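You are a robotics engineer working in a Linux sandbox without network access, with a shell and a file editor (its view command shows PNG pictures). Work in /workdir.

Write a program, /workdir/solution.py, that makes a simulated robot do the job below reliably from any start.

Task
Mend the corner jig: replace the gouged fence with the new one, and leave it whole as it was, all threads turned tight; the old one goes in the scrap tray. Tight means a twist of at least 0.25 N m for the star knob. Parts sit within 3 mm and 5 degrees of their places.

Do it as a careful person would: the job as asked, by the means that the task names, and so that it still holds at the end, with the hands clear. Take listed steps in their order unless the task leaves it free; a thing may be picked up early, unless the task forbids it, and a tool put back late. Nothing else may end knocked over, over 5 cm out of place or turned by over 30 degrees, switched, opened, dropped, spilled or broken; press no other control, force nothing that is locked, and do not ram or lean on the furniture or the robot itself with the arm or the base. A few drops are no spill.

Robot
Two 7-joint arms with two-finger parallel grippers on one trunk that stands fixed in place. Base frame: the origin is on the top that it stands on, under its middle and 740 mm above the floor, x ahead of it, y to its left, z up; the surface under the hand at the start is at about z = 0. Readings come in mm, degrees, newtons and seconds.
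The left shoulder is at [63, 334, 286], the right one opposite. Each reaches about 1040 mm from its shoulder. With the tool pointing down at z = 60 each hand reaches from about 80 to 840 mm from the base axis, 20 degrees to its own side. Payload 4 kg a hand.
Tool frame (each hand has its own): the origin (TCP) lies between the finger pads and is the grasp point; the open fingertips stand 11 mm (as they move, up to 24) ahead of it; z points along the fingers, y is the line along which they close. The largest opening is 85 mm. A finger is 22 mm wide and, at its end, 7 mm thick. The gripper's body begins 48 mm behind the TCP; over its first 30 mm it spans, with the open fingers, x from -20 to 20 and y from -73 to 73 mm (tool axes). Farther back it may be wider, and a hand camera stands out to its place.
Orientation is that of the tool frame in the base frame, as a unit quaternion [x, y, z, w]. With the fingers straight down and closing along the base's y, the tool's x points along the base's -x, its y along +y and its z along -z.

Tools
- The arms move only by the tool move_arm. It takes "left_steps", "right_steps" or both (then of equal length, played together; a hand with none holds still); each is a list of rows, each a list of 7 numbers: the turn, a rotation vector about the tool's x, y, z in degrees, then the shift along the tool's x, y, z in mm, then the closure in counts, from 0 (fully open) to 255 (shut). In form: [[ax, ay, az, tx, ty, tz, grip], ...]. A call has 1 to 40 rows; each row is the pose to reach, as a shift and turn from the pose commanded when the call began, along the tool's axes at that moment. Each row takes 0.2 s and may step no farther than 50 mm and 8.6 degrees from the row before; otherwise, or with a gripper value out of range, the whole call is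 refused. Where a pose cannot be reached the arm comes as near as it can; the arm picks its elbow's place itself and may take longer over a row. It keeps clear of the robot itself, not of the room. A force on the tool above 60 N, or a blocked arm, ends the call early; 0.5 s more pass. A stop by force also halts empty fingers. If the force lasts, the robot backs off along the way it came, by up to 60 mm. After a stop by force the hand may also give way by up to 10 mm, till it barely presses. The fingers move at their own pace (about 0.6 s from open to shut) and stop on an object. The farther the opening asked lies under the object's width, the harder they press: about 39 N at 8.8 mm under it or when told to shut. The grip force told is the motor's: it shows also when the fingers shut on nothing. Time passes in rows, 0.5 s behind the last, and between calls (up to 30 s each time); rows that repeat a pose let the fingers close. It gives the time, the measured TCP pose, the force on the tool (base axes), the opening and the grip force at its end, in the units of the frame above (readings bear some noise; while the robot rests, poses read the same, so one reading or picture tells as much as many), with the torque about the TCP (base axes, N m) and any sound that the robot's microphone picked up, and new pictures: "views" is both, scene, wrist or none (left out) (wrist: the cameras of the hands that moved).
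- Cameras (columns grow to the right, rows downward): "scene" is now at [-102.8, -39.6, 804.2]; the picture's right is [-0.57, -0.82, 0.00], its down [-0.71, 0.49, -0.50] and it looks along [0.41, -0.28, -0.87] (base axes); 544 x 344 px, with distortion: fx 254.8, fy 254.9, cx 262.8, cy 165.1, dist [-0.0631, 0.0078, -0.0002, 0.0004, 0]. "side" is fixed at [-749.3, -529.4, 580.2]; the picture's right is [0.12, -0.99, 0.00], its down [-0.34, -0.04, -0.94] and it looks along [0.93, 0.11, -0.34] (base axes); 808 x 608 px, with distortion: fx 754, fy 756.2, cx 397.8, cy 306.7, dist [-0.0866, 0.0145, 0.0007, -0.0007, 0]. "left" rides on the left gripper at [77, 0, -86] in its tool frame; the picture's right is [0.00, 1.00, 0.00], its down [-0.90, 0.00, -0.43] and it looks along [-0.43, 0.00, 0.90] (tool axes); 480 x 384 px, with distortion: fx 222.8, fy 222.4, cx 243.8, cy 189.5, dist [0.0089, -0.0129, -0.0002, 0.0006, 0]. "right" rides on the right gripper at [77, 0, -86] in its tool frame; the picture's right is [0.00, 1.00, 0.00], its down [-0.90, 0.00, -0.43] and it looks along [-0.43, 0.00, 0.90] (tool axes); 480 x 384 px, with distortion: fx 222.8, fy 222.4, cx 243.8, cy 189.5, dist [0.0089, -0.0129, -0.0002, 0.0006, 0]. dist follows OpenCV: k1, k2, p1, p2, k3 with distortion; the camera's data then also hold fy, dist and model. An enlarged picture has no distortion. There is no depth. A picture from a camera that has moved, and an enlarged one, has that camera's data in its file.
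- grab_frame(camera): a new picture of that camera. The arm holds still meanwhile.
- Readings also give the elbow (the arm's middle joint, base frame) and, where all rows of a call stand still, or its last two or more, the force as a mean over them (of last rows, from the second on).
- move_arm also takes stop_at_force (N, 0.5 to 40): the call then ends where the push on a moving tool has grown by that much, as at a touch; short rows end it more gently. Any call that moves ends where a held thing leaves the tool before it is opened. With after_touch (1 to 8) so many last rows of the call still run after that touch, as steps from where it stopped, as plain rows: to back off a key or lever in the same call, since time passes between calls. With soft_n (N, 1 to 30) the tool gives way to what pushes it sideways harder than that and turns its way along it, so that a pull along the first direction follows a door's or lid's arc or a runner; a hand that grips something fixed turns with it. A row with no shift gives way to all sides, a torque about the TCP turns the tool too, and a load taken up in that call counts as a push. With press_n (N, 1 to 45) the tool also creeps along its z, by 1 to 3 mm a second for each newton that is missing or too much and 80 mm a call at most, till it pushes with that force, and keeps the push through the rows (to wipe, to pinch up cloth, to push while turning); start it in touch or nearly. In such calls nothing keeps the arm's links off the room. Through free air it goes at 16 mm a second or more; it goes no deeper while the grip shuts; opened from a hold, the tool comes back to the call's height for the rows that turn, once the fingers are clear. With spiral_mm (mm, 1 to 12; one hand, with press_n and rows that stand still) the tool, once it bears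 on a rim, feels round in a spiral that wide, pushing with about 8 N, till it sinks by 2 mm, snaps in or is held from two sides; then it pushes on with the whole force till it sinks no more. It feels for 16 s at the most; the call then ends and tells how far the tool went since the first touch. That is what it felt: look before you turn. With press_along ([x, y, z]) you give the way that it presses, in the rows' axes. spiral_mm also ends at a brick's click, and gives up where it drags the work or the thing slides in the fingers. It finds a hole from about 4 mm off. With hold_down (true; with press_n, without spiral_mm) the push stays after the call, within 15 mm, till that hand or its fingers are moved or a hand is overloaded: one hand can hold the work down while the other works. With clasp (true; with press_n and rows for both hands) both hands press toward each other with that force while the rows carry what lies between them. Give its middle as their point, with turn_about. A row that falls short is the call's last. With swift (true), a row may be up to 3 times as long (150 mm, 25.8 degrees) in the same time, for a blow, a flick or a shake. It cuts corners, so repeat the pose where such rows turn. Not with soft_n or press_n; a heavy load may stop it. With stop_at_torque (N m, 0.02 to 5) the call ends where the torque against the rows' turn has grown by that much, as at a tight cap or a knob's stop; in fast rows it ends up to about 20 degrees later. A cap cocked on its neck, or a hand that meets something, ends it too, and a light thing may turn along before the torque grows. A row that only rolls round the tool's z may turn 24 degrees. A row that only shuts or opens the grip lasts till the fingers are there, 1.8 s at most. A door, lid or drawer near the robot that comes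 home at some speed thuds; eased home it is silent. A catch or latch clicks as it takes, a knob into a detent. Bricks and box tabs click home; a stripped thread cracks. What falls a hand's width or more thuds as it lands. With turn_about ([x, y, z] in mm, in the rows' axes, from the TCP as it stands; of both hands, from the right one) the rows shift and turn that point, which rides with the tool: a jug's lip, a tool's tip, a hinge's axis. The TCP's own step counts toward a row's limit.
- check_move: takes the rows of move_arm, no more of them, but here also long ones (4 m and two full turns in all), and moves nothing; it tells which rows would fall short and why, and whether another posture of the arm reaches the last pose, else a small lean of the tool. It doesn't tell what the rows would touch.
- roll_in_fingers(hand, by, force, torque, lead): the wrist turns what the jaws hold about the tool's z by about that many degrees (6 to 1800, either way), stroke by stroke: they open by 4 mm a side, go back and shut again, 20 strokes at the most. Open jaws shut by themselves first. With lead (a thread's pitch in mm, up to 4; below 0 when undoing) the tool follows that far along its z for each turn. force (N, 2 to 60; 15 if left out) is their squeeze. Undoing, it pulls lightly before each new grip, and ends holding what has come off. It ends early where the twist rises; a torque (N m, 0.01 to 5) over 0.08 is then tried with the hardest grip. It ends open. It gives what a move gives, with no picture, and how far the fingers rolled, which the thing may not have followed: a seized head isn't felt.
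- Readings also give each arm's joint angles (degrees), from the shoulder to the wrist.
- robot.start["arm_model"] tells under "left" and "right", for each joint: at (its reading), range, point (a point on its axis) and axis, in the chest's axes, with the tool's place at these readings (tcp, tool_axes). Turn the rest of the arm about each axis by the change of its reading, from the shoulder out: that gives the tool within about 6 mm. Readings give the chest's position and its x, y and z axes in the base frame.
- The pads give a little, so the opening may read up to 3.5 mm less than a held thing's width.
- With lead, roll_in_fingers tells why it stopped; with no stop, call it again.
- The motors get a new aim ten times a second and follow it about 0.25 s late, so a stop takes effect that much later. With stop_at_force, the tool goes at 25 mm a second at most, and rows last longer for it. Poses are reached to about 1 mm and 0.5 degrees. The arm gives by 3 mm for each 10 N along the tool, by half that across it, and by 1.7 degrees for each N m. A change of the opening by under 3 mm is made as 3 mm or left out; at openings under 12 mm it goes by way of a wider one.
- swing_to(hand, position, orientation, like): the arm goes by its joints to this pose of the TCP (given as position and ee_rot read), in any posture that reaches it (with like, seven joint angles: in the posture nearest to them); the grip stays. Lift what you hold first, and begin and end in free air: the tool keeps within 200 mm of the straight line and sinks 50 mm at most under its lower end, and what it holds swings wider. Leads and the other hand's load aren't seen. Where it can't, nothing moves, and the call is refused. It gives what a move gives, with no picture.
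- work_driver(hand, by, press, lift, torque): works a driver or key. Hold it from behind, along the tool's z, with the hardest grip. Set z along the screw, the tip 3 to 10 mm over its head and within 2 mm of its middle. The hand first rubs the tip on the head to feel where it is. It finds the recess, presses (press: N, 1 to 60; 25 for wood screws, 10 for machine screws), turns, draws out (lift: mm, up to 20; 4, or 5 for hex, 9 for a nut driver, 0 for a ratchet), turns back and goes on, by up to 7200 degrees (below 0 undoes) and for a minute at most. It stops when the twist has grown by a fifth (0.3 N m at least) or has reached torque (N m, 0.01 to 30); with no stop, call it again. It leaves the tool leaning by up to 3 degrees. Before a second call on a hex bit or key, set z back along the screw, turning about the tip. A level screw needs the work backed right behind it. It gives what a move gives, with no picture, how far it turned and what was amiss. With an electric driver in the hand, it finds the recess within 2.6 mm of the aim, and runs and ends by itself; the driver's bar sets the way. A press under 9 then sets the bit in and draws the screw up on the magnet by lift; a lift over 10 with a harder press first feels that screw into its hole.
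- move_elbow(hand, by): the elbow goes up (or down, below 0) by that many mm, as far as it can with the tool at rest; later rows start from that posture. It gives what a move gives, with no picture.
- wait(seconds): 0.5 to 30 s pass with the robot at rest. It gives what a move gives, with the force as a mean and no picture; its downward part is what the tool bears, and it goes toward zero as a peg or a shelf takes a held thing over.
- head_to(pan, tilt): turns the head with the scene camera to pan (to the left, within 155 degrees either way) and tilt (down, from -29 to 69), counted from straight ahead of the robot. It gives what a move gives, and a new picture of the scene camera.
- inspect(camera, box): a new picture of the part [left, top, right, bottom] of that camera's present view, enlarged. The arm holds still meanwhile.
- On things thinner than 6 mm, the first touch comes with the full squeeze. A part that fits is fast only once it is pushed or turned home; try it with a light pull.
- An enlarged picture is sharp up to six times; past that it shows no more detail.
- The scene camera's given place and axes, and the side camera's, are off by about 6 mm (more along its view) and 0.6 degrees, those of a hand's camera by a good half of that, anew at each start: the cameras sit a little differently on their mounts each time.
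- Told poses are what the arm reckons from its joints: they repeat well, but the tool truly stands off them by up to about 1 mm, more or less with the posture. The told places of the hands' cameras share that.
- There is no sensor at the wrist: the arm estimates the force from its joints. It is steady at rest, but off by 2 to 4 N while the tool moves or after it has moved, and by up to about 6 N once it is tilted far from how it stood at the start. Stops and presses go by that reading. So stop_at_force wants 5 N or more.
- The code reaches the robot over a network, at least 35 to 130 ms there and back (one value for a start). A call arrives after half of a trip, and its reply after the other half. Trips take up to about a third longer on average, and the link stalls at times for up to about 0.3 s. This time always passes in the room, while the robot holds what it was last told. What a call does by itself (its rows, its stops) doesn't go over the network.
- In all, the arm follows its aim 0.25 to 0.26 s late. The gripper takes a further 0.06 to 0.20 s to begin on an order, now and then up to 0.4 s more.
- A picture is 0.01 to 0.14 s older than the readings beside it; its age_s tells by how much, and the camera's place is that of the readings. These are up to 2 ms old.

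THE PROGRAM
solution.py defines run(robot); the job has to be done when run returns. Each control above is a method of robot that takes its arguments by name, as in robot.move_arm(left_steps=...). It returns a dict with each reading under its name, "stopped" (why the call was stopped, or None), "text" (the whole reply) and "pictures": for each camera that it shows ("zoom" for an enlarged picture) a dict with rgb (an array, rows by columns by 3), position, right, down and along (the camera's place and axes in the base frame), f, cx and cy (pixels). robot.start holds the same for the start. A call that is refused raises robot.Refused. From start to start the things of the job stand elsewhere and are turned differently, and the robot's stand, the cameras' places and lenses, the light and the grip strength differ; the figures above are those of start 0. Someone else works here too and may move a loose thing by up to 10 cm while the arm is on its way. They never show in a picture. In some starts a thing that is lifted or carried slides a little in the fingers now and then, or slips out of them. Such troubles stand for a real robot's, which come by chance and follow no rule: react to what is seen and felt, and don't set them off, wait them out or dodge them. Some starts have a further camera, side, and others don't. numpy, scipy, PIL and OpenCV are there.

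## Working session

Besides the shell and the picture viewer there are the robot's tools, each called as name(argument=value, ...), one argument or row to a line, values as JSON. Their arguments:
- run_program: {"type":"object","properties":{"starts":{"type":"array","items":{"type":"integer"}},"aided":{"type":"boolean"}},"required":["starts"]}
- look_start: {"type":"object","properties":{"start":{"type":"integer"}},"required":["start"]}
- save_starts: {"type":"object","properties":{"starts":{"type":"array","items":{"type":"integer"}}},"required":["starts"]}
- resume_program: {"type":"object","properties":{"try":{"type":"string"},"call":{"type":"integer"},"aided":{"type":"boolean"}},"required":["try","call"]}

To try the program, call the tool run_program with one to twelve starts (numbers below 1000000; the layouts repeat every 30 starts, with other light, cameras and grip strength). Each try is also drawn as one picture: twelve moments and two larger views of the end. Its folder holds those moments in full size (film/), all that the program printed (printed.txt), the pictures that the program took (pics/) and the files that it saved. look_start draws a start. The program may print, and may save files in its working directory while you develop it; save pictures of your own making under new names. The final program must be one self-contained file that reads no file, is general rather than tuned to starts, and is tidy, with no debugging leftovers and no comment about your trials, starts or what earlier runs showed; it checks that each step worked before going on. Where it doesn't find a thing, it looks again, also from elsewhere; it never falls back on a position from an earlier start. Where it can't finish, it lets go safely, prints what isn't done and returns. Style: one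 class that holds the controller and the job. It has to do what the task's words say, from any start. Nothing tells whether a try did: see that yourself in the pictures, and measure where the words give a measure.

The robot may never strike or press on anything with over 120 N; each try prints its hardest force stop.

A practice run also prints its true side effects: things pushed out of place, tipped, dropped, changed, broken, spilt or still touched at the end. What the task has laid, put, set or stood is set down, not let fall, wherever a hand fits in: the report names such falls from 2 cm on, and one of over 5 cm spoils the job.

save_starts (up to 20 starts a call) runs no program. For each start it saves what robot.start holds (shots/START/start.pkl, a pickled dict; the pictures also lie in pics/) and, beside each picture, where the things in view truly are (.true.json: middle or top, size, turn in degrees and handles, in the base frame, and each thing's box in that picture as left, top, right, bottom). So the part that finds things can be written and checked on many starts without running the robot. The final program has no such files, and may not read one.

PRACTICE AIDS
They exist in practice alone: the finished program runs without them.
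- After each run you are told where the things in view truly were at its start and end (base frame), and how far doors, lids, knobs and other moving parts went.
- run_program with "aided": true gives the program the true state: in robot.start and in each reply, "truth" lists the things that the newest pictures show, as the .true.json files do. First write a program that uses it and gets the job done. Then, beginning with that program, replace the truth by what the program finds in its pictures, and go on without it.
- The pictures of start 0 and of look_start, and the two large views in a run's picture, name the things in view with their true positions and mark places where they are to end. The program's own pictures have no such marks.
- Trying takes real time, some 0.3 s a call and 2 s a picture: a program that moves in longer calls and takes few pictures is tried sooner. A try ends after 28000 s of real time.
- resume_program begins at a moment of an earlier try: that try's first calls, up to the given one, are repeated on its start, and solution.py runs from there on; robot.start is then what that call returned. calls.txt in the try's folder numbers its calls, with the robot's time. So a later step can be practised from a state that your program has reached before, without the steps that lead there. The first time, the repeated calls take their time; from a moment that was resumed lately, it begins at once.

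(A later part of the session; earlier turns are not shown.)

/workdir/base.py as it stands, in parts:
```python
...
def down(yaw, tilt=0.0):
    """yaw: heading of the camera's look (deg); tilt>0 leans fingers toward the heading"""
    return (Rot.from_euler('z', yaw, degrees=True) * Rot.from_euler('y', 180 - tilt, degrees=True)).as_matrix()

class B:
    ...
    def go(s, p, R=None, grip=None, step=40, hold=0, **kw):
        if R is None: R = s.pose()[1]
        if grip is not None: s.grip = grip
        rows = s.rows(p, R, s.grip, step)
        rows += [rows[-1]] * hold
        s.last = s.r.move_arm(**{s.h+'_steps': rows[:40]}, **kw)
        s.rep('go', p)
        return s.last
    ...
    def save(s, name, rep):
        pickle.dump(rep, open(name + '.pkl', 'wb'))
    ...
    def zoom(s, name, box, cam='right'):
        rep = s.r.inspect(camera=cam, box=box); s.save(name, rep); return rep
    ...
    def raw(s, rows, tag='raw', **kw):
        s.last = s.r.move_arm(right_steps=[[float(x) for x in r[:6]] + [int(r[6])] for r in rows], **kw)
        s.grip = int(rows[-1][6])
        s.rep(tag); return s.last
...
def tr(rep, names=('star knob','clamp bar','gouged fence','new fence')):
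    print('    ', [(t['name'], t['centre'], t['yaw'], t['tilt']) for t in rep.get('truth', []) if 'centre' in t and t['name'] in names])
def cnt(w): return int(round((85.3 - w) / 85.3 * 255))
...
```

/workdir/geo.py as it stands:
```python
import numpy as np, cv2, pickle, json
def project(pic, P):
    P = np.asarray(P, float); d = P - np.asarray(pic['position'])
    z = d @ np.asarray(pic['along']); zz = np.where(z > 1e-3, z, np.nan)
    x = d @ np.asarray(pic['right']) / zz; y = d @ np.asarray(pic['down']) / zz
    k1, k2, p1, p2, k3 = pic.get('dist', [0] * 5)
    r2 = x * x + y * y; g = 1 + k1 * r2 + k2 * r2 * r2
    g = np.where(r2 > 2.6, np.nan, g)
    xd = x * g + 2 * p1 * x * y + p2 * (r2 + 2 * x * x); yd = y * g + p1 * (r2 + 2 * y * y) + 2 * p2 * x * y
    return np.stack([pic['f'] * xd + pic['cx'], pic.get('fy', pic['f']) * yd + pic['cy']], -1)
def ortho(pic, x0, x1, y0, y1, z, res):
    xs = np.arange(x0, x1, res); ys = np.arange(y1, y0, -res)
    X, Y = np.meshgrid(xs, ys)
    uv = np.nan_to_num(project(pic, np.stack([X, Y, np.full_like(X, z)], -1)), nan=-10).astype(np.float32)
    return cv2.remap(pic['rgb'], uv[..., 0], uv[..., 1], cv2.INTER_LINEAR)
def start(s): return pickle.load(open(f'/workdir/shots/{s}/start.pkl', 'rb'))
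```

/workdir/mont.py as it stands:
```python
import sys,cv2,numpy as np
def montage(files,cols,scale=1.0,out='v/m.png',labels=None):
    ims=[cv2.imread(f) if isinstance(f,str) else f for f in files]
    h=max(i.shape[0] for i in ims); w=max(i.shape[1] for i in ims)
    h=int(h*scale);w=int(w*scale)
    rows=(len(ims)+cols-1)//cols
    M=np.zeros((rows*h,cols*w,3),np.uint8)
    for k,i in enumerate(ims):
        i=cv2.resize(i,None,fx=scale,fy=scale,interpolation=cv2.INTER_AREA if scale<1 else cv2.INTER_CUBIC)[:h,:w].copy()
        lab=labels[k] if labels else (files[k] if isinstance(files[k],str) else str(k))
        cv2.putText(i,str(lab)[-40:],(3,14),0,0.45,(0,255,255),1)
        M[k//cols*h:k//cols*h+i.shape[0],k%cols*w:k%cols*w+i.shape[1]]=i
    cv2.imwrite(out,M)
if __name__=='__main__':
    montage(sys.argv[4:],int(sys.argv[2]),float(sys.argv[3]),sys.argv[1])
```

View /workdir/v/m1.png

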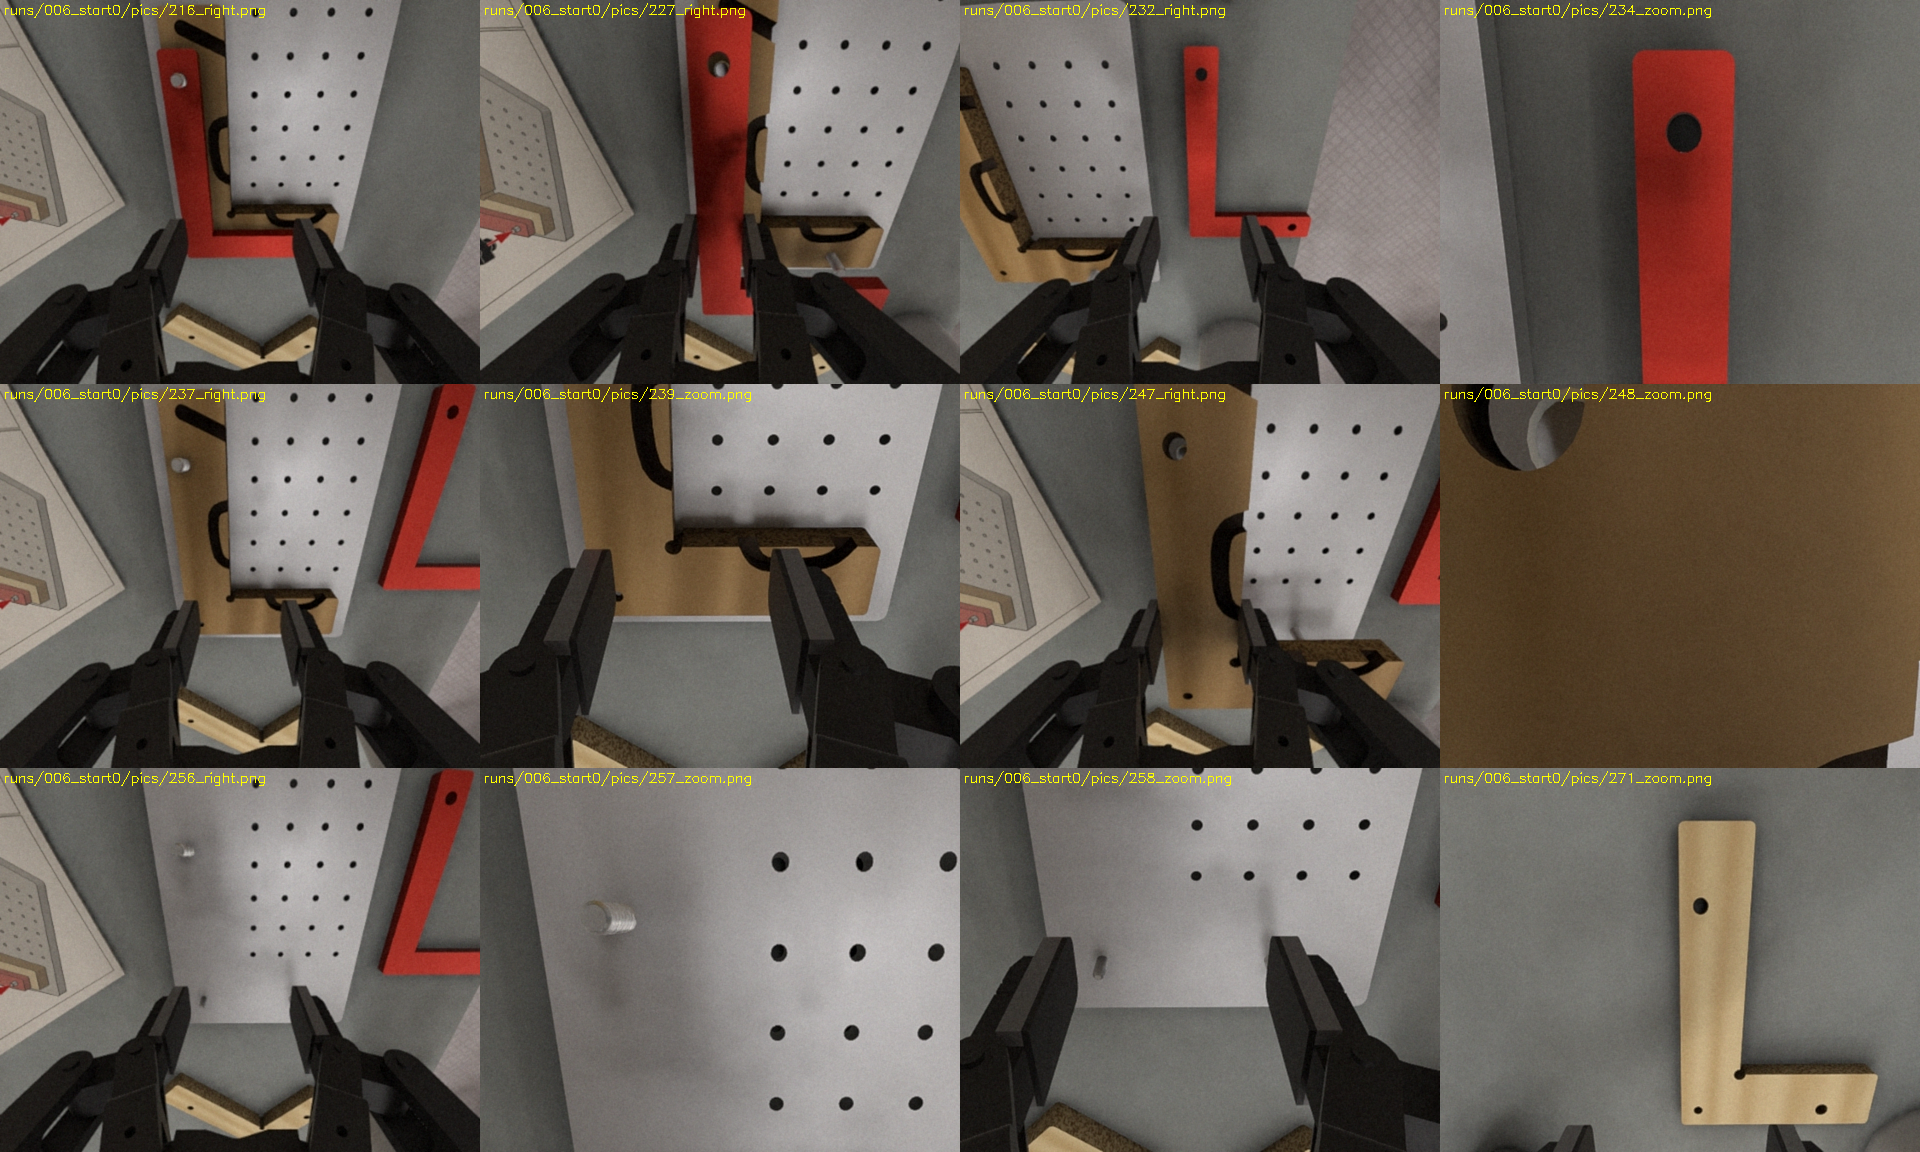

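```bash
cd /workdir; cat >> geo.py <<'E'
from scipy.spatial.transform import Rotation as Rot
import glob
def load(f):
    p = json.load(open(f[:-4] + '.json')); p['rgb'] = cv2.imread(f)[..., ::-1].copy()
    for k in ('position', 'right', 'down', 'along'): p[k] = np.array(p[k], float)
    return p
def fixed(pic, c):
    A = np.stack([pic['right'], pic['down'], pic['along']], 1)
    U, _, Vt = np.linalg.svd(A); A = U @ Vt
    q = dict(pic); q['position'] = pic['position'] + A @ c[:3]
    A = A @ Rot.from_rotvec(c[3:6], degrees=True).as_matrix()
    q['right'], q['down'], q['along'] = A.T
    return q
def place(pose, P):
    P = np.asarray(P, float); a = np.radians(pose[2]); c, s = np.cos(a), np.sin(a)
    return np.stack([pose[0] + c * P[..., 0] - s * P[..., 1], pose[1] + s * P[..., 0] + c * P[..., 1], P[..., 2]], -1)
def flat(pic, pose, u0, u1, v0, v1, z, res):
    U, V = np.meshgrid(np.arange(u0, u1, res), np.arange(v1, v0, -res))
    uv = np.nan_to_num(project(pic, place(pose, np.stack([U, V, np.full_like(U, z)], -1))), nan=-10).astype(np.float32)
    return cv2.remap(pic['rgb'], uv[..., 0], uv[..., 1], cv2.INTER_LINEAR)
E
cat > t2.py <<'E'
from geo import *
from scipy.optimize import least_squares
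from scipy import ndimage as ni
fs = sorted(glob.glob('runs/005_start0/pics/*_right.png') + glob.glob('runs/005_start0/pics/*zoom.png'))[1:13]
fs += [f'runs/006_start0/pics/{n}.png' for n in '256_right 257_zoom 258_zoom 260_right 261_zoom 262_zoom 264_right 265_zoom 266_zoom'.split()]
pose=[361.3,-388.2,-45]
pics=[load(f) for f in fs]
def blobs(pic):
    im=flat(pic,pose,-70,120,-90,30,17,0.25).astype(np.float32).mean(2)
    bg=cv2.medianBlur(im.astype(np.uint8),61).astype(np.float32)
    d=np.where(bg>40,1-im/(bg+1),0)
    lab,n=ni.label(d>0.4); out=[]
    for k in range(1,n+1):
        m=lab==k; a=m.sum()/16
        if 8<a<30:
            ys,xs=np.nonzero(m)
            if max(np.ptp(ys),np.ptp(xs))>26: continue
            m2=ni.binary_dilation(m,iterations=4); w=np.clip(d,0,0.6)*m2; w=np.clip(w-0.15,0,1)
            y,x=ni.center_of_mass(w); out.append((-70+x*.25,30-y*.25,a))
    return np.array(out)
B=[blobs(p) for p in pics]
print(B[2].round(1)[np.argsort(B[2][:,0])].T)
pickle.dump((fs,B),open('v/blobs.pkl','wb'))
E
python3 t2.py
```

```text
[[-37.7 -37.7 -37.6 -37.6 -12.1 -12.  -12.  -12.   13.5  13.6  13.6  13.7
   39.1  39.1  39.2  39.2  64.7  64.8  64.9  64.9  90.4  90.4  90.5  90.5]
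 [-12.   13.7 -63.1 -37.6  13.5 -37.7 -12.  -63.2 -63.3 -37.7  13.5 -12.1
  -63.4 -37.8 -12.1  13.4 -63.4 -37.8  13.4 -12.2 -63.5 -38.  -12.3  13.4]
 [ 17.2  16.8  16.7  16.9  16.4  16.6  17.6  16.5  17.3  17.1  17.4  16.9
   17.4  18.2  17.4  17.6  18.6  18.2  17.4  17.9  18.6  18.8  18.6  17.6]]
```

```bash
cd /workdir; cat > t3.py <<'E'
from geo import *
from scipy.optimize import least_squares
fs,B=pickle.load(open('v/blobs.pkl','rb'))
pics=[load(f) for f in fs]; pose=[361.3,-388.2,-45]
obs=[]
for f,p,b in zip(fs,pics,B):
    if len(b)<4: continue
    i=np.round((b[:,0]-26.4)/25.4+2.5); j=np.round((b[:,1]+25)/25.4+1.5)
    ok=(i>=0)&(i<6)&(j>=0)&(j<4)
    uv=project(p,place(pose,np.c_[b[:,:2],np.full(len(b),17)]))
    obs.append((f,p,np.c_[i-2.5,j-1.5][ok],uv[ok]))
def res(x,split=False,free=True):
    out=[]
    for f,p,ij,uv in obs:
        P=place(x[6:9],np.c_[ij*(x[9] if free else free_p),np.full(len(ij),17)])
        q=fixed(p,x[:6])
        d=np.linalg.norm(P-q['position'],axis=1)[:,None]
        out.append((project(q,P)-uv)/p['f']*d)
    return out if split else np.concatenate(out).ravel()
x0=np.r_[np.zeros(6),362,-424,-45,25.4]
r=least_squares(res,x0,loss='soft_l1',f_scale=0.2); print(r.x.round(3))
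for o,e in zip(obs,res(r.x,True)): print(o[0][-14:],len(e),e.mean(0).round(2),e.std(0).round(2), o[1]['cx'],o[1]['cy'],o[1]['f'])
np.save('v/cal0.npy',r.x)
E
python3 t3.py
```

```text
[ 1.12500e+00 -3.96000e-01  7.37400e+00 -3.19000e-01  6.90000e-01
 -8.67000e-01  3.58453e+02 -4.23445e+02 -4.39750e+01  2.48970e+01]
/008_right.png 24 [-0.02  0.07] [0.08 0.04] 243.8 189.5 222.8
s/009_zoom.png 24 [-0.26 -0.06] [0.06 0.04] 230.2 303.6 353.8
/015_right.png 24 [0.35 0.16] [0.05 0.06] 243.8 189.5 222.8
s/016_zoom.png 24 [ 0.13 -0.01] [0.04 0.06] 230.2 303.6 353.8
/022_right.png 24 [-0.02  0.23] [0.12 0.08] 243.8 189.5 222.8
s/023_zoom.png 24 [-0.24  0.07] [0.14 0.07] 230.2 303.6 353.8
/029_right.png 24 [ 0.27 -0.1 ] [0.08 0.07] 243.8 189.5 222.8
s/030_zoom.png 24 [ 0.04 -0.25] [0.05 0.07] 230.2 303.6 353.8
/035_right.png 24 [-0.06  0.21] [0.08 0.07] 243.8 189.5 222.8
s/036_zoom.png 24 [-0.3  -0.01] [0.06 0.06] 230.2 303.6 353.8
/042_right.png 24 [ 0.32 -0.22] [0.07 0.56] 243.8 189.5 222.8
s/043_zoom.png 24 [ 0.14 -0.31] [0.07 0.47] 230.2 303.6 353.8
/256_right.png 24 [-0.6  0.3] [0.06 0.08] 243.8 189.5 222.8
s/257_zoom.png 12 [-0.8   0.06] [0.05 0.04] 273.4 406.7 533.0
s/258_zoom.png 11 [-0.76 -0.25] [0.1 0.6] 218.6 114.0 426.9
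/260_right.png 18 [-0.1   0.26] [0.05 0.06] 243.8 189.5 222.8
s/261_zoom.png 15 [-0.26 -0.82] [0.14 0.58] 441.1 406.5 527.9
/264_right.png 24 [ 0.69 -0.24] [0.06 0.06] 243.8 189.5 222.8
s/265_zoom.png 6 [ 0.44 -0.43] [0.03 0.02] 441.1 406.5 527.9
s/266_zoom.png 15 [ 0.43 -0.44] [0.07 0.05] 9.8 406.2 527.6
```

```bash
cd /workdir; sed -i "s/pic\['f'\] \* xd + pic\['cx'\], pic.get('fy', pic\['f'\]) \* yd + pic\['cy'\]/pic['f'] * xd + pic['cx'] - 0.5, pic.get('fy', pic['f']) * yd + pic['cy'] - 0.5/" geo.py; python3 t2.py >/dev/null; cat >> t3.py <<'E'
print('pitch 25, prior')
def res2(x): return np.r_[res(np.r_[x,25.0])/0.35/np.sqrt(48), x[:3]/[2.5,2.5,4], x[3:6]/0.25]
r=least_squares(res2,x0[:9]); print(r.x.round(2))
def res3(x): return res(np.r_[x,-45,25.0])
r=least_squares(res3,x0[:8],loss='soft_l1',f_scale=0.2); print(r.x.round(2))
np.save('v/cal0.npy',np.r_[r.x,-45])
for o,e in zip(obs,res(np.r_[r.x,-45,25],True)): print(o[0][-14:],len(e),e.mean(0).round(2),e.std(0).round(2))
E
python3 t3.py | (head -1; tail -23)
```

```text
[ 1.13200e+00 -4.39000e-01  7.53600e+00 -2.28000e-01  5.79000e-01
```

```bash
cd /workdir; sed -i '1a np.set_printoptions(suppress=True,linewidth=200)' t3.py; python3 t3.py > v/o.txt; head -1 v/o.txt; tail -23 v/o.txt
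```

```text
[   1.132   -0.439    7.536   -0.228    0.579   -0.836  358.426 -423.448  -44.033   24.897]
pitch 25, prior
[   1.87    0.09    6.73   -0.16    0.19   -0.19  357.82 -423.56  -44.76]
[   1.55   -0.06    6.79   -0.2     0.22   -0.02  357.79 -423.51]
/008_right.png 24 [-0.03 -0.08] [0.04 0.05]
s/009_zoom.png 24 [-0.07 -0.01] [0.02 0.03]
/015_right.png 24 [0.31 0.11] [0.07 0.07]
s/016_zoom.png 24 [0.29 0.14] [0.06 0.06]
/022_right.png 24 [-0.2   0.14] [0.07 0.07]
s/023_zoom.png 24 [-0.22  0.18] [0.09 0.06]
/029_right.png 24 [ 0.15 -0.1 ] [0.06 0.07]
s/030_zoom.png 24 [ 0.12 -0.05] [0.07 0.04]
/035_right.png 24 [-0.19  0.06] [0.07 0.08]
s/036_zoom.png 24 [-0.28 -0.01] [0.03 0.02]
/042_right.png 24 [0.59 0.06] [0.1  0.45]
s/043_zoom.png 24 [0.55 0.11] [0.1  0.37]
/256_right.png 24 [-0.45 -0.22] [0.14 0.11]
s/257_zoom.png 12 [-0.43 -0.23] [0.09 0.07]
s/258_zoom.png 11 [-0.48 -0.5 ] [0.11 0.64]
/260_right.png 18 [-0.47  0.76] [0.09 0.13]
s/261_zoom.png 15 [-0.35 -0.07] [0.07 0.47]
/264_right.png 24 [ 0.52 -0.72] [0.12 0.1 ]
s/265_zoom.png 6 [ 0.47 -0.73] [0.06 0.06]
s/266_zoom.png 15 [ 0.57 -0.67] [0.12 0.09]
```

```bash
cd /workdir; cat > t4.py <<'E'
from geo import *
from scipy.optimize import least_squares
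from scipy import ndimage as ni
from mont import montage
np.set_printoptions(suppress=True,linewidth=200)
cal=np.load('v/cal0.npy'); c=cal[:6]
g=place([cal[6],cal[7],-45],[-22.5,27.5,0]); pose=np.array([g[0],g[1],-45]); print(pose)
GRID=np.array([(u,v,17) for u in range(-40,86,25) for v in range(-65,11,25)],float)
def circle(pic,pose,u,v,z,r,sign=1,chan=None):
    im=flat(pic,pose,u-8,u+8.01,v-8.01,v+8,z,0.1).astype(np.float32)
    im=im.mean(2) if chan is None else im@np.array(chan,np.float32)
    if (im==0).mean()>0.02: return None
    im=cv2.GaussianBlur(im,(0,0),1.2); cx=cy=80.
    a=np.radians(np.arange(0,360,7.5))
    for it in range(3):
        rs=np.arange(r*10-12,r*10+12,0.5)
        pr=ni.map_coordinates(im,[cy+np.outer(np.sin(a),rs),cx+np.outer(np.cos(a),rs)],order=1)
        gr=np.gradient(pr,axis=1)*sign; k=gr.argmax(1)
        X=cx+np.cos(a)*rs[k]; Y=cy+np.sin(a)*rs[k]
        s=least_squares(lambda q:np.hypot(X-q[0],Y-q[1])-q[2],[cx,cy,r*10],loss='cauchy',f_scale=1)
        cx,cy=s.x[:2]; r=s.x[2]/10
    return np.array([u+(cx-80)/10,v-(cy-80)/10,r,np.median(abs(s.fun))/10])
def pnp(pic):
    o=[(G,circle(pic,pose,*G,2.4)) for G in GRID]; o=[(G,m) for G,m in o if m is not None and m[3]<0.12 and 2<m[2]<2.8]
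    P=place(pose,np.array([G for G,m in o])); uv=project(pic,place(pose,np.array([[m[0],m[1],17] for G,m in o])))
    s=least_squares(lambda x:np.r_[(project(fixed(pic,x),P)-uv).ravel()/0.15,x[:3]/1.0,x[3:]/0.1],np.zeros(6),loss='soft_l1')
    print('pnp',len(o),s.x.round(2),'r',np.median([m[2] for G,m in o]).round(2))
    return fixed(pic,s.x)
def edge(pic,pose,p0,p1,z,chan=None,rng=3):
    p0=np.array(p0,float);p1=np.array(p1,float); d=(p1-p0)/np.linalg.norm(p1-p0); n=np.array([d[1],-d[0]])
    t=np.linspace(0,1,40)[:,None]; s=np.arange(-rng,rng,0.05)
    Q=(p0+t*(p1-p0))[:,None]+s[None,:,None]*n
    uv=np.nan_to_num(project(pic,place(pose,np.dstack([Q,np.full(Q.shape[:2],z)]))),nan=-10).astype(np.float32)
    im=pic['rgb'].astype(np.float32); im=im.mean(2) if chan is None else im@np.array(chan,np.float32)
    pr=ni.map_coordinates(im,[uv[...,1],uv[...,0]],order=3,cval=np.nan)
    out=[]
    for part in (pr[:20],pr[20:]):
        gr=abs(ni.gaussian_filter1d(part.mean(0),6,order=1))
        if np.isnan(gr).any(): return None
        out.append(((p0+p1)/2+n*s[gr.argmax()])@abs(n))
    return np.round(out,2)
if __name__=='__main__':
  L=lambda n: fixed(load(f'runs/006_start0/pics/{n}.png'),c)
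  ims=[]
  for n in '256_right 257_zoom 260_right 264_right'.split():
    p=pnp(L(n)); print(n,'plate', [edge(p,pose,a,b,17,rng=4) for a,b in [((-100,85),(40,85)),((-100,-85),(60,-85)),((-120,-40),(-120,40)),((120,-60),(120,60))]])
    ims.append(flat(p,pose,35,55,48,68,52,0.1)); ims.append(flat(p,pose,-98,-78,-40,-20,52,0.1)); ims.append(flat(p,pose,-98,-78,48,68,17,0.1))
  for n in '216_right 217_zoom 221_right 222_zoom 223_zoom 237_right 238_zoom 241_right 242_zoom 243_zoom'.split():
    p=pnp(L(n)); print(n,'studs',circle(p,pose,45,58,52,2.5,-1,[0,.5,.5]),circle(p,pose,-88,-30,52,2.5,-1,[0,.5,.5]))
    ims.append(flat(p,pose,35,55,48,68,52,0.1)); ims.append(flat(p,pose,-98,-78,-40,-20,52,0.1))
  ims=[i[...,::-1].copy() for i in ims]
  for i in ims: cv2.drawMarker(i,(100,100),(0,255,0),cv2.MARKER_CROSS,60,1)
  ims=[i for i in ims if i.mean()>10]
  montage(ims,9,1,'v/m1.png')
E
python3 t4.py
```

```text
[ 361.32591408 -388.14970151  -45.        ]
pnp 20 [-0.57 -0.22 -0.13  0.01 -0.    0.16] r 2.3
256_right plate [array([84.95, 84.95]), array([-85.05, -85.  ]), array([-120.3 , -120.05]), None]
pnp 11 [-0.48 -0.35 -0.11 -0.03 -0.03  0.15] r 2.54
257_zoom plate [None, None, None, None]
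pnp 17 [-0.42  0.44  0.37 -0.02 -0.06  0.09] r 2.34
260_right plate [array([85.  , 85.05]), None, array([-119.9, -119.9]), None]
pnp 15 [ 0.29 -0.65 -0.29  0.02  0.03  0.1 ] r 2.23
264_right plate [None, array([-85.05, -84.85]), array([-119.95, -119.95]), array([120.2, 120.1])]
pnp 15 [-0.73 -0.33 -0.12  0.01 -0.02  0.15] r 2.28
216_right studs [44.8570982  58.60952379  3.12902988  0.17214825] [-88.27248649 -29.92002749   3.43128491   0.56009165]
pnp 10 [-0.7  -0.36 -0.28  0.   -0.05  0.19] r 2.54
217_zoom studs [45.03812999 58.45998428  3.25188167  0.11607794] None
pnp 17 [-0.14  0.37  0.14  0.01 -0.13  0.18] r 2.36
221_right studs [45.27366398 58.54468704  2.92301636  0.17576862] [-88.16657392 -30.05032315   3.09143516   0.05081207]
pnp 10 [-0.43  0.3   0.06 -0.02 -0.07  0.23] r 2.54
222_zoom studs None None
pnp 2 [-0.36  0.49  0.02 -0.01 -0.04  0.06] r 2.57
223_zoom studs None None
pnp 17 [-0.4  -0.37 -0.15  0.   -0.04  0.09] r 2.3
237_right studs [44.81152059 58.67381144  3.12768156  0.18486167] [-86.79057824 -29.54502545   1.80084537   0.15622342]
pnp 10 [-0.43 -0.28 -0.07 -0.05 -0.04  0.16] r 2.55
238_zoom studs [44.81212125 58.48901922  3.21560692  0.06568255] None
pnp 18 [-0.33  0.19  0.3  -0.03 -0.1   0.16] r 2.35
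241_right studs [45.3037063  58.47680062  3.05044358  0.23750292] [-88.11839428 -29.99661952   3.07169976   0.05120431]
pnp 10 [-0.46  0.35  0.36 -0.02 -0.04  0.16] r 2.55
242_zoom studs None None
pnp 2 [-0.39  0.38  0.35 -0.01 -0.04  0.05] r 2.57
243_zoom studs None None
```

View /workdir/v/m1.png

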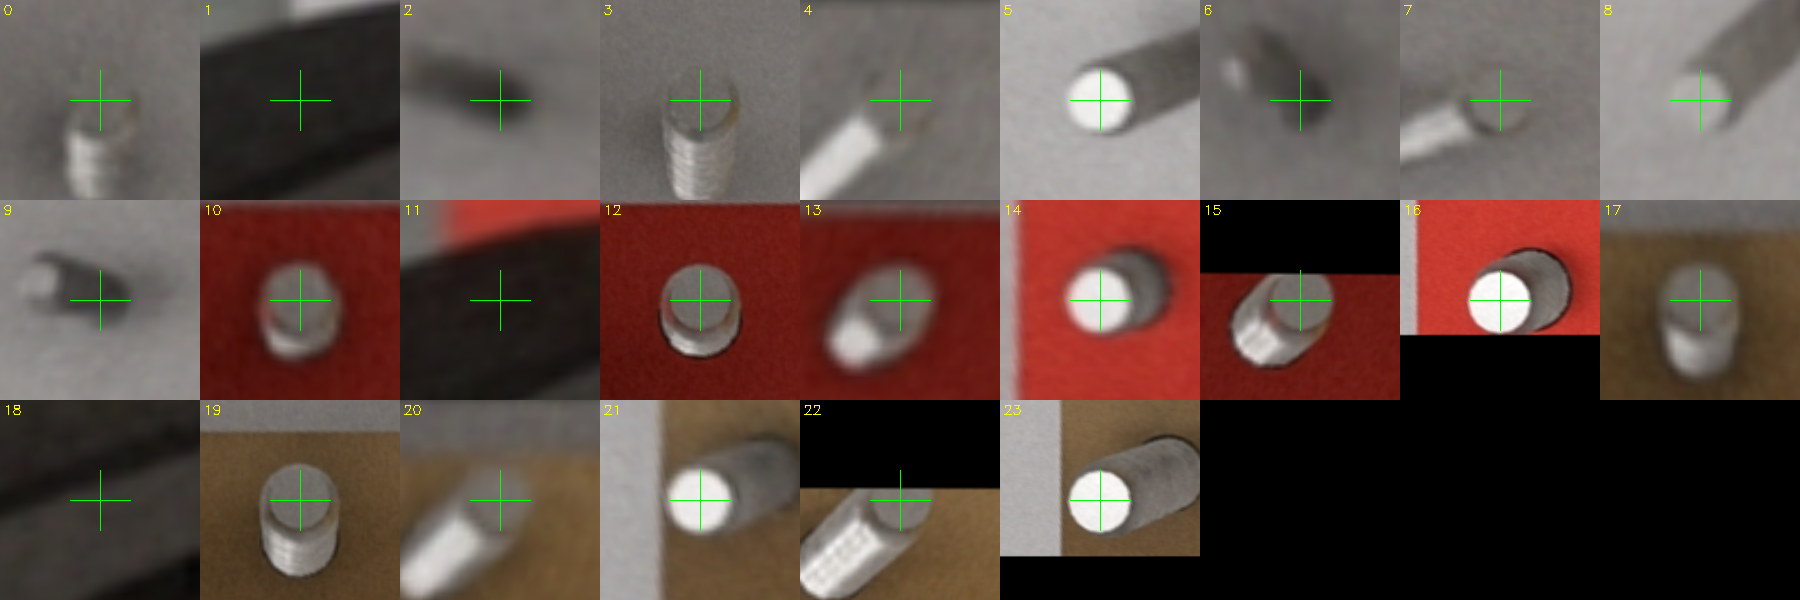

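```bash
cd /workdir; cat > t5.py <<'E'
from t4 import *
L=lambda n: fixed(load(f'runs/006_start0/pics/{n}.png'),c)
def fit(p,ps,z,poly,chan):
    for it in range(3):
        rows=[];rhs=[]
        for (a,b) in poly:
            e=edge(p,ps,a,b,z,chan)
            if e is None: continue
            ax=1 if a[1]==b[1] else 0
            for k,t in ((0,.25),(1,.75)):
                q=np.array(a)+(np.array(b)-a)*t
                rows.append([0,1,q[0]] if ax else [1,0,-q[1]]); rhs.append(e[k]-a[ax])
        x=np.linalg.lstsq(np.array(rows,float),np.array(rhs),rcond=None)[0]
        g=place(ps,[x[0],x[1],0]); ps=np.array([g[0],g[1],ps[2]+np.degrees(x[2])])
    print(ps.round(2),(np.array(rhs)-np.array(rows)@x).round(2))
    return ps
F=[((-90,70),(75,70)),((-50,30),(75,30)),((-100,-55),(-100,60)),((-60,-55),(-60,20)),((85,35),(85,65)),((-95,-65),(-65,-65))]
g=place([188,-196,3],[7.5,-2.5,0]); ims=[]
for n in '271_zoom 274_zoom'.split():
    p=L(n); ps=fit(p,[g[0],g[1],3],18,F,[1,0,-1])
    print([circle(p,ps,u,v,18,r) for u,v,r in [(45,58,3.8),(-88,-30,3.8),(-88,58,2.5),(-60,30,3.5)]])
ims.append(flat(p,ps,-110,95,-75,80,18,0.3))
Bp=[((-90,70),(55,70)),((-70,46),(55,46)),((-100,-40),(-100,60)),((-76,-40),(-76,40)),((62,50),(62,66)),((-96,-47),(-80,-47))]
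g=place([247,-524,-45],[19,-11.5,0])
p=L('232_right'); ps=fit(p,[g[0],g[1],-45],10,Bp,[1,-1,0])
for n in '232_right 234_zoom 235_zoom'.split():
    p=L(n); print([circle(p,ps,u,v,10,r,1,[1,-1,0]) for u,v,r in [(45,58,3.8),(-88,-30,3.8)]],[edge(p,ps,a,b,10,[1,-1,0]) for a,b in Bp+[((0,70),(55,70)),((0,46),(55,46))]])
p=L('254_right'); ims.append(flat(p,pose,140,420,-100,140,35,0.5))
p=fixed(load('runs/005_start0/pics/016_zoom.png'),c); ims.append(flat(p,pose,15,75,28,88,73,0.12))
montage([i[...,::-1] for i in ims],3,1,'v/m1.png')
E
python3 t5.py
```

```text
[ 361.32591408 -388.14970151  -45.        ]
[ 195.38 -197.86    3.46] [ 0.19  0.24 -0.16 -0.06 -0.2  -0.25 -0.    0.1   0.2   0.15 -0.1  -0.1 ]
[array([44.98053079, 58.13065909,  4.2447212 ,  0.05436391]), array([-88.08669016, -30.07166349,   4.05394262,   0.0909048 ]), array([-88.13835277,  58.14392145,   2.88976813,   0.09324575]), array([-60.15452118,  30.09843948,   3.73986627,   0.0955162 ])]
[ 195.19 -198.12    3.42] [ 0.07  0.19 -0.14 -0.12 -0.03  0.03]
[array([44.95397214, 57.95792599,  4.17649235,  0.05180662]), None, array([-88.10222776,  57.99823942,   2.88386054,   0.06039133]), array([-60.08612621,  29.97076495,   3.77664812,   0.13546612])]
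[ 252.4  -545.72  -44.9 ] [ 0.15  0.21 -0.2  -0.14 -0.12  0.07  0.08 -0.02 -0.03  0.02 -0.01 -0.01]
[array([44.87896002, 57.88792509,  4.05512058,  0.09687236]), array([-88.49514723, -29.88704687,   2.98464577,   0.140312  ])] [array([70.15, 70.2 ]), array([45.85, 45.9 ]), array([-100.1 ,  -99.95]), array([-75.9, -76. ]), array([62.  , 62.05]), array([-47.  , -47.05]), array([70.2, 70.2]), array([45.9, 45.9])]
[None, None] [None, None, None, None, array([62.05, 62.05]), None, array([70.05, 70.  ]), array([45.95, 45.95])]
[None, array([-88.52583741, -30.0468818 ,   4.17961797,   0.05752332])] [None, None, array([-100.6, -100.4]), array([-76.4, -76.4]), None, array([-47.05, -47.05]), None, None]
```

View /workdir/v/m1.png

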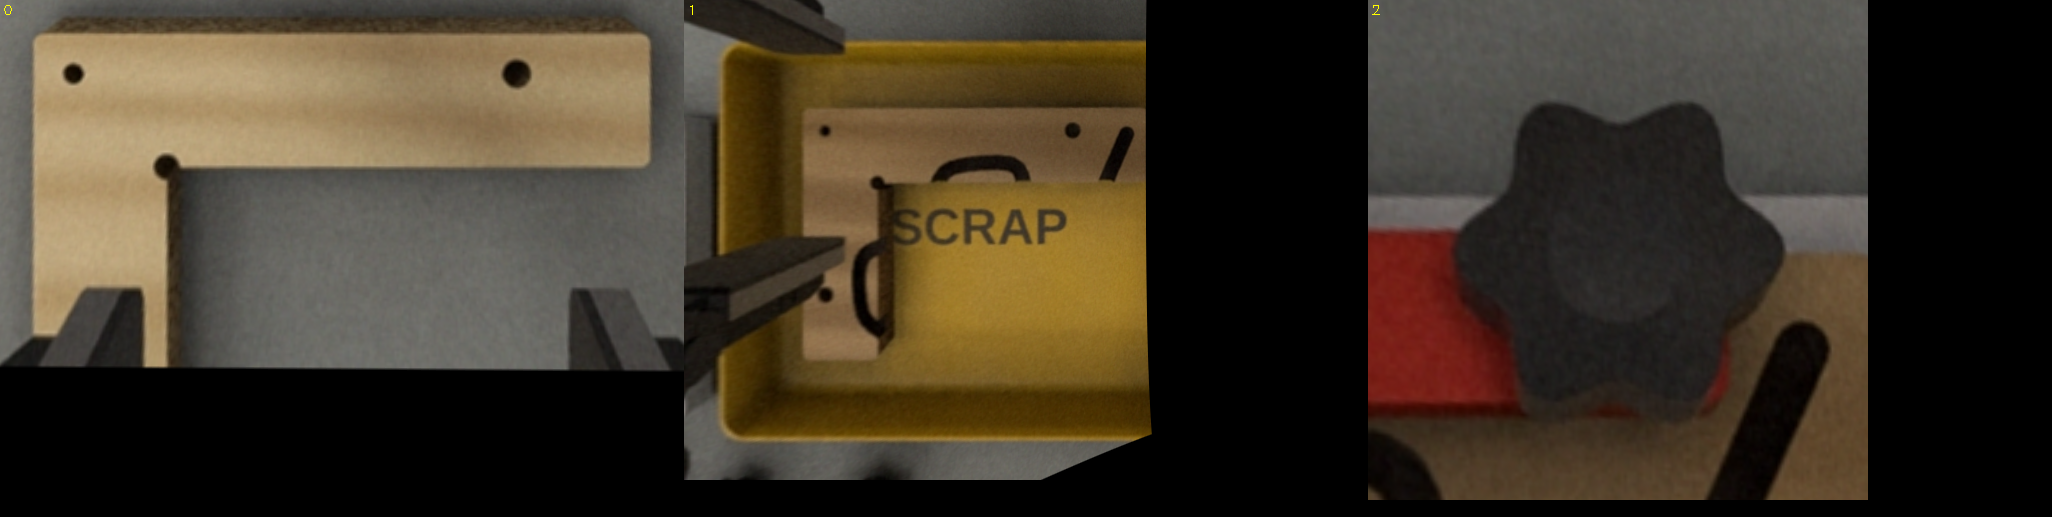

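```bash
cd /workdir
grep -n "138.4\|137.4" runs/005_start0/calls.txt; grep -n "312.1\|291.7" runs/006_start0/calls.txt; head -3 runs/006_start0/calls.txt
cat base.py > solution.py; cat >> solution.py <<'E'

def run(robot):
    b = B(robot); b.grip = 255
    def rep(*a):
        L = b.last; p, R = b.pose()
        print(a[0] if a[0]!='go' else '', L['time'], L['right_position'], 'F', L['right_wrist_force'], 'T', L['right_torque'][2], 'w', L['right_gripper_width'], (L['stopped'] or '')[:60], [l for l in L['text'].split('\n') if not l.startswith(('left', 'chest', 'right', 'time', 'stopped', 'head'))])
    b.rep = lambda *a: None
    p0 = np.array([434.0, -379.0, 0]); R = b.pose()[1]
    b.go(p0 + [0, 0, 110], down(200)); R = down(200)
    for off in [(0, 0), (0.8, 0), (0, 1.5), (-2.5, 0), (2.5, 2.5)]:
        print('off', off)
        q = p0 + [*off, 0]
        b.go(q + [0, 0, 92], R); b.go(q + [0, 0, 92], R); rep('hover')
        b.raw([[0, 0, 0, 0, 0, 2 * i, 255] for i in range(1, 7)], stop_at_force=6); rep('touch')
        b.raw([[0, 0, 0, 0, 0, 0, 255]] * 5, press_n=8); rep('press')
        if off != (0, 0):
            b.raw([[0, 0, 0, 0, 0, 0, 255]] * 5, press_n=8, spiral_mm=4); rep('spiral')
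        tr(robot.grab_frame(camera='right'), ['star knob'])
        b.raw([[0, 0, 0, 0, 0, -4, 255], [0, 0, 0, 0, 0, -10, 255]]); rep('up')
    b.go(p0 + [0, 0, 92], down(315-60)); b.go(p0 + [0, 0, 92], down(315-60))
    b.raw([[0, 0, 0, 0, 0, 2 * i, 255] for i in range(1, 7)], stop_at_force=6); rep('touch')
    for k in range(14):
        b.raw([[0, 0, 20 * i, 0, 0, 0, 255] for i in range(1, 10)], press_n=6 if k < 2 else 3, stop_at_torque=0.4); rep('turn')
        if k in (0, 1):
            b.raw([[0, 0, 0, 0, 0, -3.5, 255]] * 2); rep('pull')
            b.raw([[0, 0, 0, 0, 0, 2.5, 255]] * 2); rep('unpull')
        if b.last['stopped']: break
        b.raw([[0, 0, 0, 0, 0, 0, cnt(52)]] * 2 + [[0, 0, -20 * i, 0, 0, 0, cnt(52)] for i in range(1, 10)])
        b.raw([[0, 0, 0, 0, 0, 0, 255]] * 2)
    tr(robot.grab_frame(camera='right'), ['star knob'])
    for k in range(8):
        b.raw([[0, 0, 1.0, 0, 0, 0, 255]] * 2); rep('nudge %.1f' % np.degrees(np.arctan2(-b.pose()[1][1,0], -b.pose()[1][0,0])))
        if abs(b.last['right_torque'][2]) > 1.0: break
    tr(robot.grab_frame(camera='right'), ['star knob'])
E
```

```text
91:91 137.4 s move_arm
93:93 138.4 s move_arm
192:192 291.7 s move_arm
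211:211 312.1 s move_arm
1 1.8 s move_arm
2 2.6 s move_elbow
3 3.8 s move_arm
```

resume_program(
  try="runs/005_start0",
  call=93,
  aided=true,
)

```text
start 0: the program ran to its end; ended at 335 s after 83 calls; force stops 0; side effects: fj knob0 is still touched; picture: runs/007_start0/film.png
truly, at the start (base frame, mm): new fence middle [188.0, -196.0, 9.0], turned 3.0 degrees; clamp bar middle [356.0, -367.0, 40.0], turned -45.0 degrees; star knob middle [434.0, -379.0, 59.0], turned -45.0 degrees; star knob middle [278.0, -347.0, 59.0], turned -45.0 degrees; gouged fence middle [358.0, -381.0, 26.0], turned -45.0 degrees; scrap tray top [573.0, -572.0, 4.0], turned -45.0 degrees; jig plate middle [361.0, -388.0, 26.0], turned -45.0 degrees; scrap tray middle [573.0, -572.0, 18.0], turned -45.0 degrees; jig leaflet middle [641.0, -261.0, 133.0], turned -29.0 degrees
truly, at the end (base frame, mm): new fence middle [188.0, -196.0, 9.0], turned 3.0 degrees; clamp bar middle [356.0, -367.0, 40.0], turned -45.0 degrees; star knob middle [435.0, -379.0, 59.0], turned 129.0 degrees; star knob middle [278.0, -348.0, 59.0], turned -45.0 degrees; gouged fence middle [358.0, -381.0, 26.0], turned -45.0 degrees; scrap tray top [573.0, -572.0, 4.0], turned -45.0 degrees; jig plate middle [362.0, -388.0, 26.0], turned -45.0 degrees; jig leaflet middle [641.0, -261.0, 133.0], turned -29.0 degrees; scrap tray middle [573.0, -572.0, 18.0], turned -45.0 degrees
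force on the tool changed []
press 189.8 [436.9, -376.7, 84.2] F [-3.3, -0.2, 7.9] T -0.03 w 34.4  []
spiral 206.6 [434.7, -376.6, 83.4] F [-2.0, 0.1, 11.9] T -0.17 w 34.4  ['the right tool went since the first touch: [-2.1, 0.0, -0.8]']
     [('star knob', [434.0, -376.0, 65.0], -161.0, 0), ('star knob', [277.0, -347.0, 59.0], -44.0, 0)]
up 207.6 [433.0, -376.6, 88.1] F [-0.8, -0.6, -0.5] T -0.09 w 34.4  []
touch 211.9 [434.5, -377.5, 83.6] F [-0.3, -0.7, 1.9] T -0.14 w 34.9 stopped in row 6 (right hand): the force on the tool changed []
turn 218.2 [435.0, -377.1, 83.1] F [-1.0, 6.0, 6.6] T -0.04 w 34.9  []
pull 219.2 [435.0, -377.4, 83.1] F [1.4, 4.3, -2.6] T -0.13 w 34.9  []
unpull 220.1 [435.0, -377.4, 83.1] F [2.0, 3.4, 0.8] T -0.09 w 34.9  []
turn 231.3 [435.1, -376.0, 82.5] F [-0.6, 4.3, 7.3] T -0.02 w 34.4  []
pull 232.3 [435.0, -377.3, 82.6] F [1.6, 2.1, -3.2] T -0.06 w 34.4  []
unpull 233.2 [435.0, -377.4, 82.6] F [3.1, 2.8, 0.8] T -0.03 w 34.4  []
turn 243.2 [434.5, -379.3, 81.6] F [-1.2, -2.2, 4.2] T -0.08 w 34.4  []
turn 253.8 [434.3, -379.7, 80.4] F [0.0, -4.4, 4.0] T 0.02 w 34.4  []
turn 264.7 [434.5, -379.3, 79.4] F [-2.6, 0.0, 3.0] T -0.01 w 34.4  []
turn 275.2 [434.3, -379.6, 77.8] F [-1.8, -4.2, 2.8] T 0.01 w 34.9  []
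turn 285.9 [434.7, -379.2, 76.9] F [-0.8, 0.4, 3.4] T -0.06 w 34.9  []
turn 296.4 [434.5, -379.5, 75.8] F [-1.1, -2.3, 4.8] T 0.06 w 34.9  []
turn 307.3 [434.7, -378.7, 75.5] F [-0.9, 0.7, -0.1] T -0.04 w 34.9  []
turn 317.6 [434.5, -379.2, 75.1] F [-0.1, -0.4, 1.8] T -0.07 w 34.4  []
turn 327.0 [434.6, -379.1, 74.2] F [0.1, 2.0, 1.6] T -0.28 w 34.4 stopped in row 7 (right hand): the torque grew by the amount []
     [('star knob', [435.0, -379.0, 59.0], 135.0, 0), ('star knob', [278.0, -348.0, 59.0], -45.0, 0)]
nudge 134.4 327.9 [434.5, -379.2, 74.1] F [0.4, 1.3, 1.5] T -0.22 w 34.4  []
nudge 133.5 328.9 [434.5, -379.2, 74.0] F [-3.2, -1.8, 3.9] T 0.29 w 34.4  []
nudge 132.6 329.8 [434.5, -379.2, 74.0] F [-2.3, 0.4, 1.1] T -0.06 w 34.4  []
nudge 131.7 330.8 [434.5, -379.2, 74.0] F [-2.3, -1.8, 4.1] T 0.31 w 34.4  []
nudge 130.6 331.7 [434.5, -379.2, 74.0] F [-2.3, -0.3, 1.4] T -0.06 w 34.4  []
nudge 129.4 332.7 [434.5, -379.2, 74.0] F [-2.4, -1.2, 3.5] T 0.41 w 34.4  []
nudge 128.9 333.6 [434.5, -379.2, 74.0] F [-0.7, -1.4, 2.2] T 0.27 w 34.9  []
nudge 127.9 334.6 [434.5, -379.2, 74.0] F [-2.8, -0.4, 1.4] T 0.2 w 34.9  []
     [('star knob', [435.0, -379.0, 59.0], 129.0, 0), ('star knob', [278.0, -348.0, 59.0], -45.0, 0)]
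```

```bash
cd /workdir; R=$(ls -d runs/* | tail -1); echo $R; cut -c1-260 $R/printed.txt | sed "s/, / /g; s/('star knob' .278.0 -347.0 59.0. -45.0 0)//" | head -34
```

```text
runs/007_start0
off (0 0)
hover 143.4 [434.3 -379.0 91.9] F [-1.5 -0.9 0.4] T -0.06 w 34.9  []
touch 145.4 [434.4 -379.1 83.3] F [-0.8 0.0 1.0] T -0.04 w 34.9 stopped in row 6 (right hand): the force on the tool changed []
press 146.9 [434.4 -379.1 83.3] F [-2.6 0.0 8.1] T -0.04 w 34.9  []
     [('star knob' [434.0 -379.0 65.0] -159.0 0) ]
up 148.1 [434.2 -379.3 90.7] F [-1.1 0.2 0.1] T -0.15 w 34.9  []
off (0.8 0)
hover 149.6 [435.2 -378.3 92.3] F [-1.2 -0.1 -0.2] T -0.14 w 34.9  []
touch 151.3 [434.5 -378.5 83.7] F [-0.8 0.5 0.8] T -0.16 w 34.4 stopped in row 6 (right hand): the force on the tool changed []
press 152.9 [434.6 -378.5 83.6] F [-2.8 0.3 8.0] T -0.18 w 34.4  []
spiral 159.1 [434.4 -378.5 83.6] F [-0.6 -0.4 -0.3] T -0.13 w 34.4 stopped in row 5 (right hand): it sank and bears again or i ['the right tool went since the first touch: [-0.2 0.0 0.0]']
     [('star knob' [434.0 -378.0 65.0] -160.0 0) ]
up 160.1 [434.1 -378.4 93.6] F [-1.1 -0.2 -0.6] T -0.1 w 34.4  []
off (0 1.5)
hover 161.6 [433.0 -377.2 92.0] F [-0.8 -0.2 0.4] T -0.05 w 34.4  []
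touch 163.1 [434.1 -376.9 84.7] F [-1.4 0.2 0.6] T -0.04 w 34.4 stopped in row 5 (right hand): the force on the tool changed []
press 164.7 [434.2 -377.2 83.6] F [-1.9 1.3 8.5] T -0.03 w 34.4  []
spiral 171.5 [433.6 -376.5 84.1] F [-0.7 -0.8 1.5] T -0.07 w 34.4 stopped in row 5 (right hand): it sank and bears again or i ['the right tool went since the first touch: [-0.7 0.6 0.2]']
     [('star knob' [434.0 -376.0 66.0] -160.0 1) ('star knob' [277.0 -347.0 59.0] -44.0 0)]
up 172.5 [433.0 -375.8 93.8] F [-1.5 -1.3 -0.2] T -0.13 w 34.4  []
off (-2.5 0)
hover 174.1 [432.3 -378.9 92.2] F [-1.2 -1.4 0.5] T -0.15 w 34.4  []
touch 175.9 [432.5 -379.6 84.3] F [-0.7 -1.2 1.7] T -0.07 w 34.4 stopped in row 6 (right hand): the force on the tool changed []
press 177.4 [432.6 -379.6 84.3] F [-1.9 -1.2 6.5] T -0.07 w 34.4  []
spiral 184.1 [433.9 -377.9 83.7] F [-1.0 -0.8 -0.1] T -0.09 w 34.4 stopped in row 5 (right hand): it sank and bears again or i ['the right tool went since the first touch: [1.6 1.5 -0.7]']
     [('star knob' [434.0 -378.0 65.0] -160.0 0) ('star knob' [277.0 -347.0 59.0] -45.0 0)]
up 185.1 [433.4 -377.8 93.9] F [-1.1 -0.8 -1.3] T -0.1 w 34.4  []
off (2.5 2.5)
hover 186.6 [436.8 -376.6 91.8] F [-1.7 -0.6 -0.3] T 0.01 w 34.4  []
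touch 188.3 [436.7 -376.6 84.2] F [-1.9 -0.1 0.8] T -0.04 w 34.4 stopped in row 6 (right hand): the force on the tool changed []
press 189.8 [436.9 -376.7 84.2] F [-3.3 -0.2 7.9] T -0.03 w 34.4  []
spiral 206.6 [434.7 -376.6 83.4] F [-2.0 0.1 11.9] T -0.17 w 34.4  ['the right tool went since the first touch: [-2.1 0.0 -0.8]']
     [('star knob' [434.0 -376.0 65.0] -161.0 0) ('star knob' [277.0 -347.0 59.0] -44.0 0)]
up 207.6 [433.0 -376.6 88.1] F [-0.8 -0.6 -0.5] T -0.09 w 34.4  []
```

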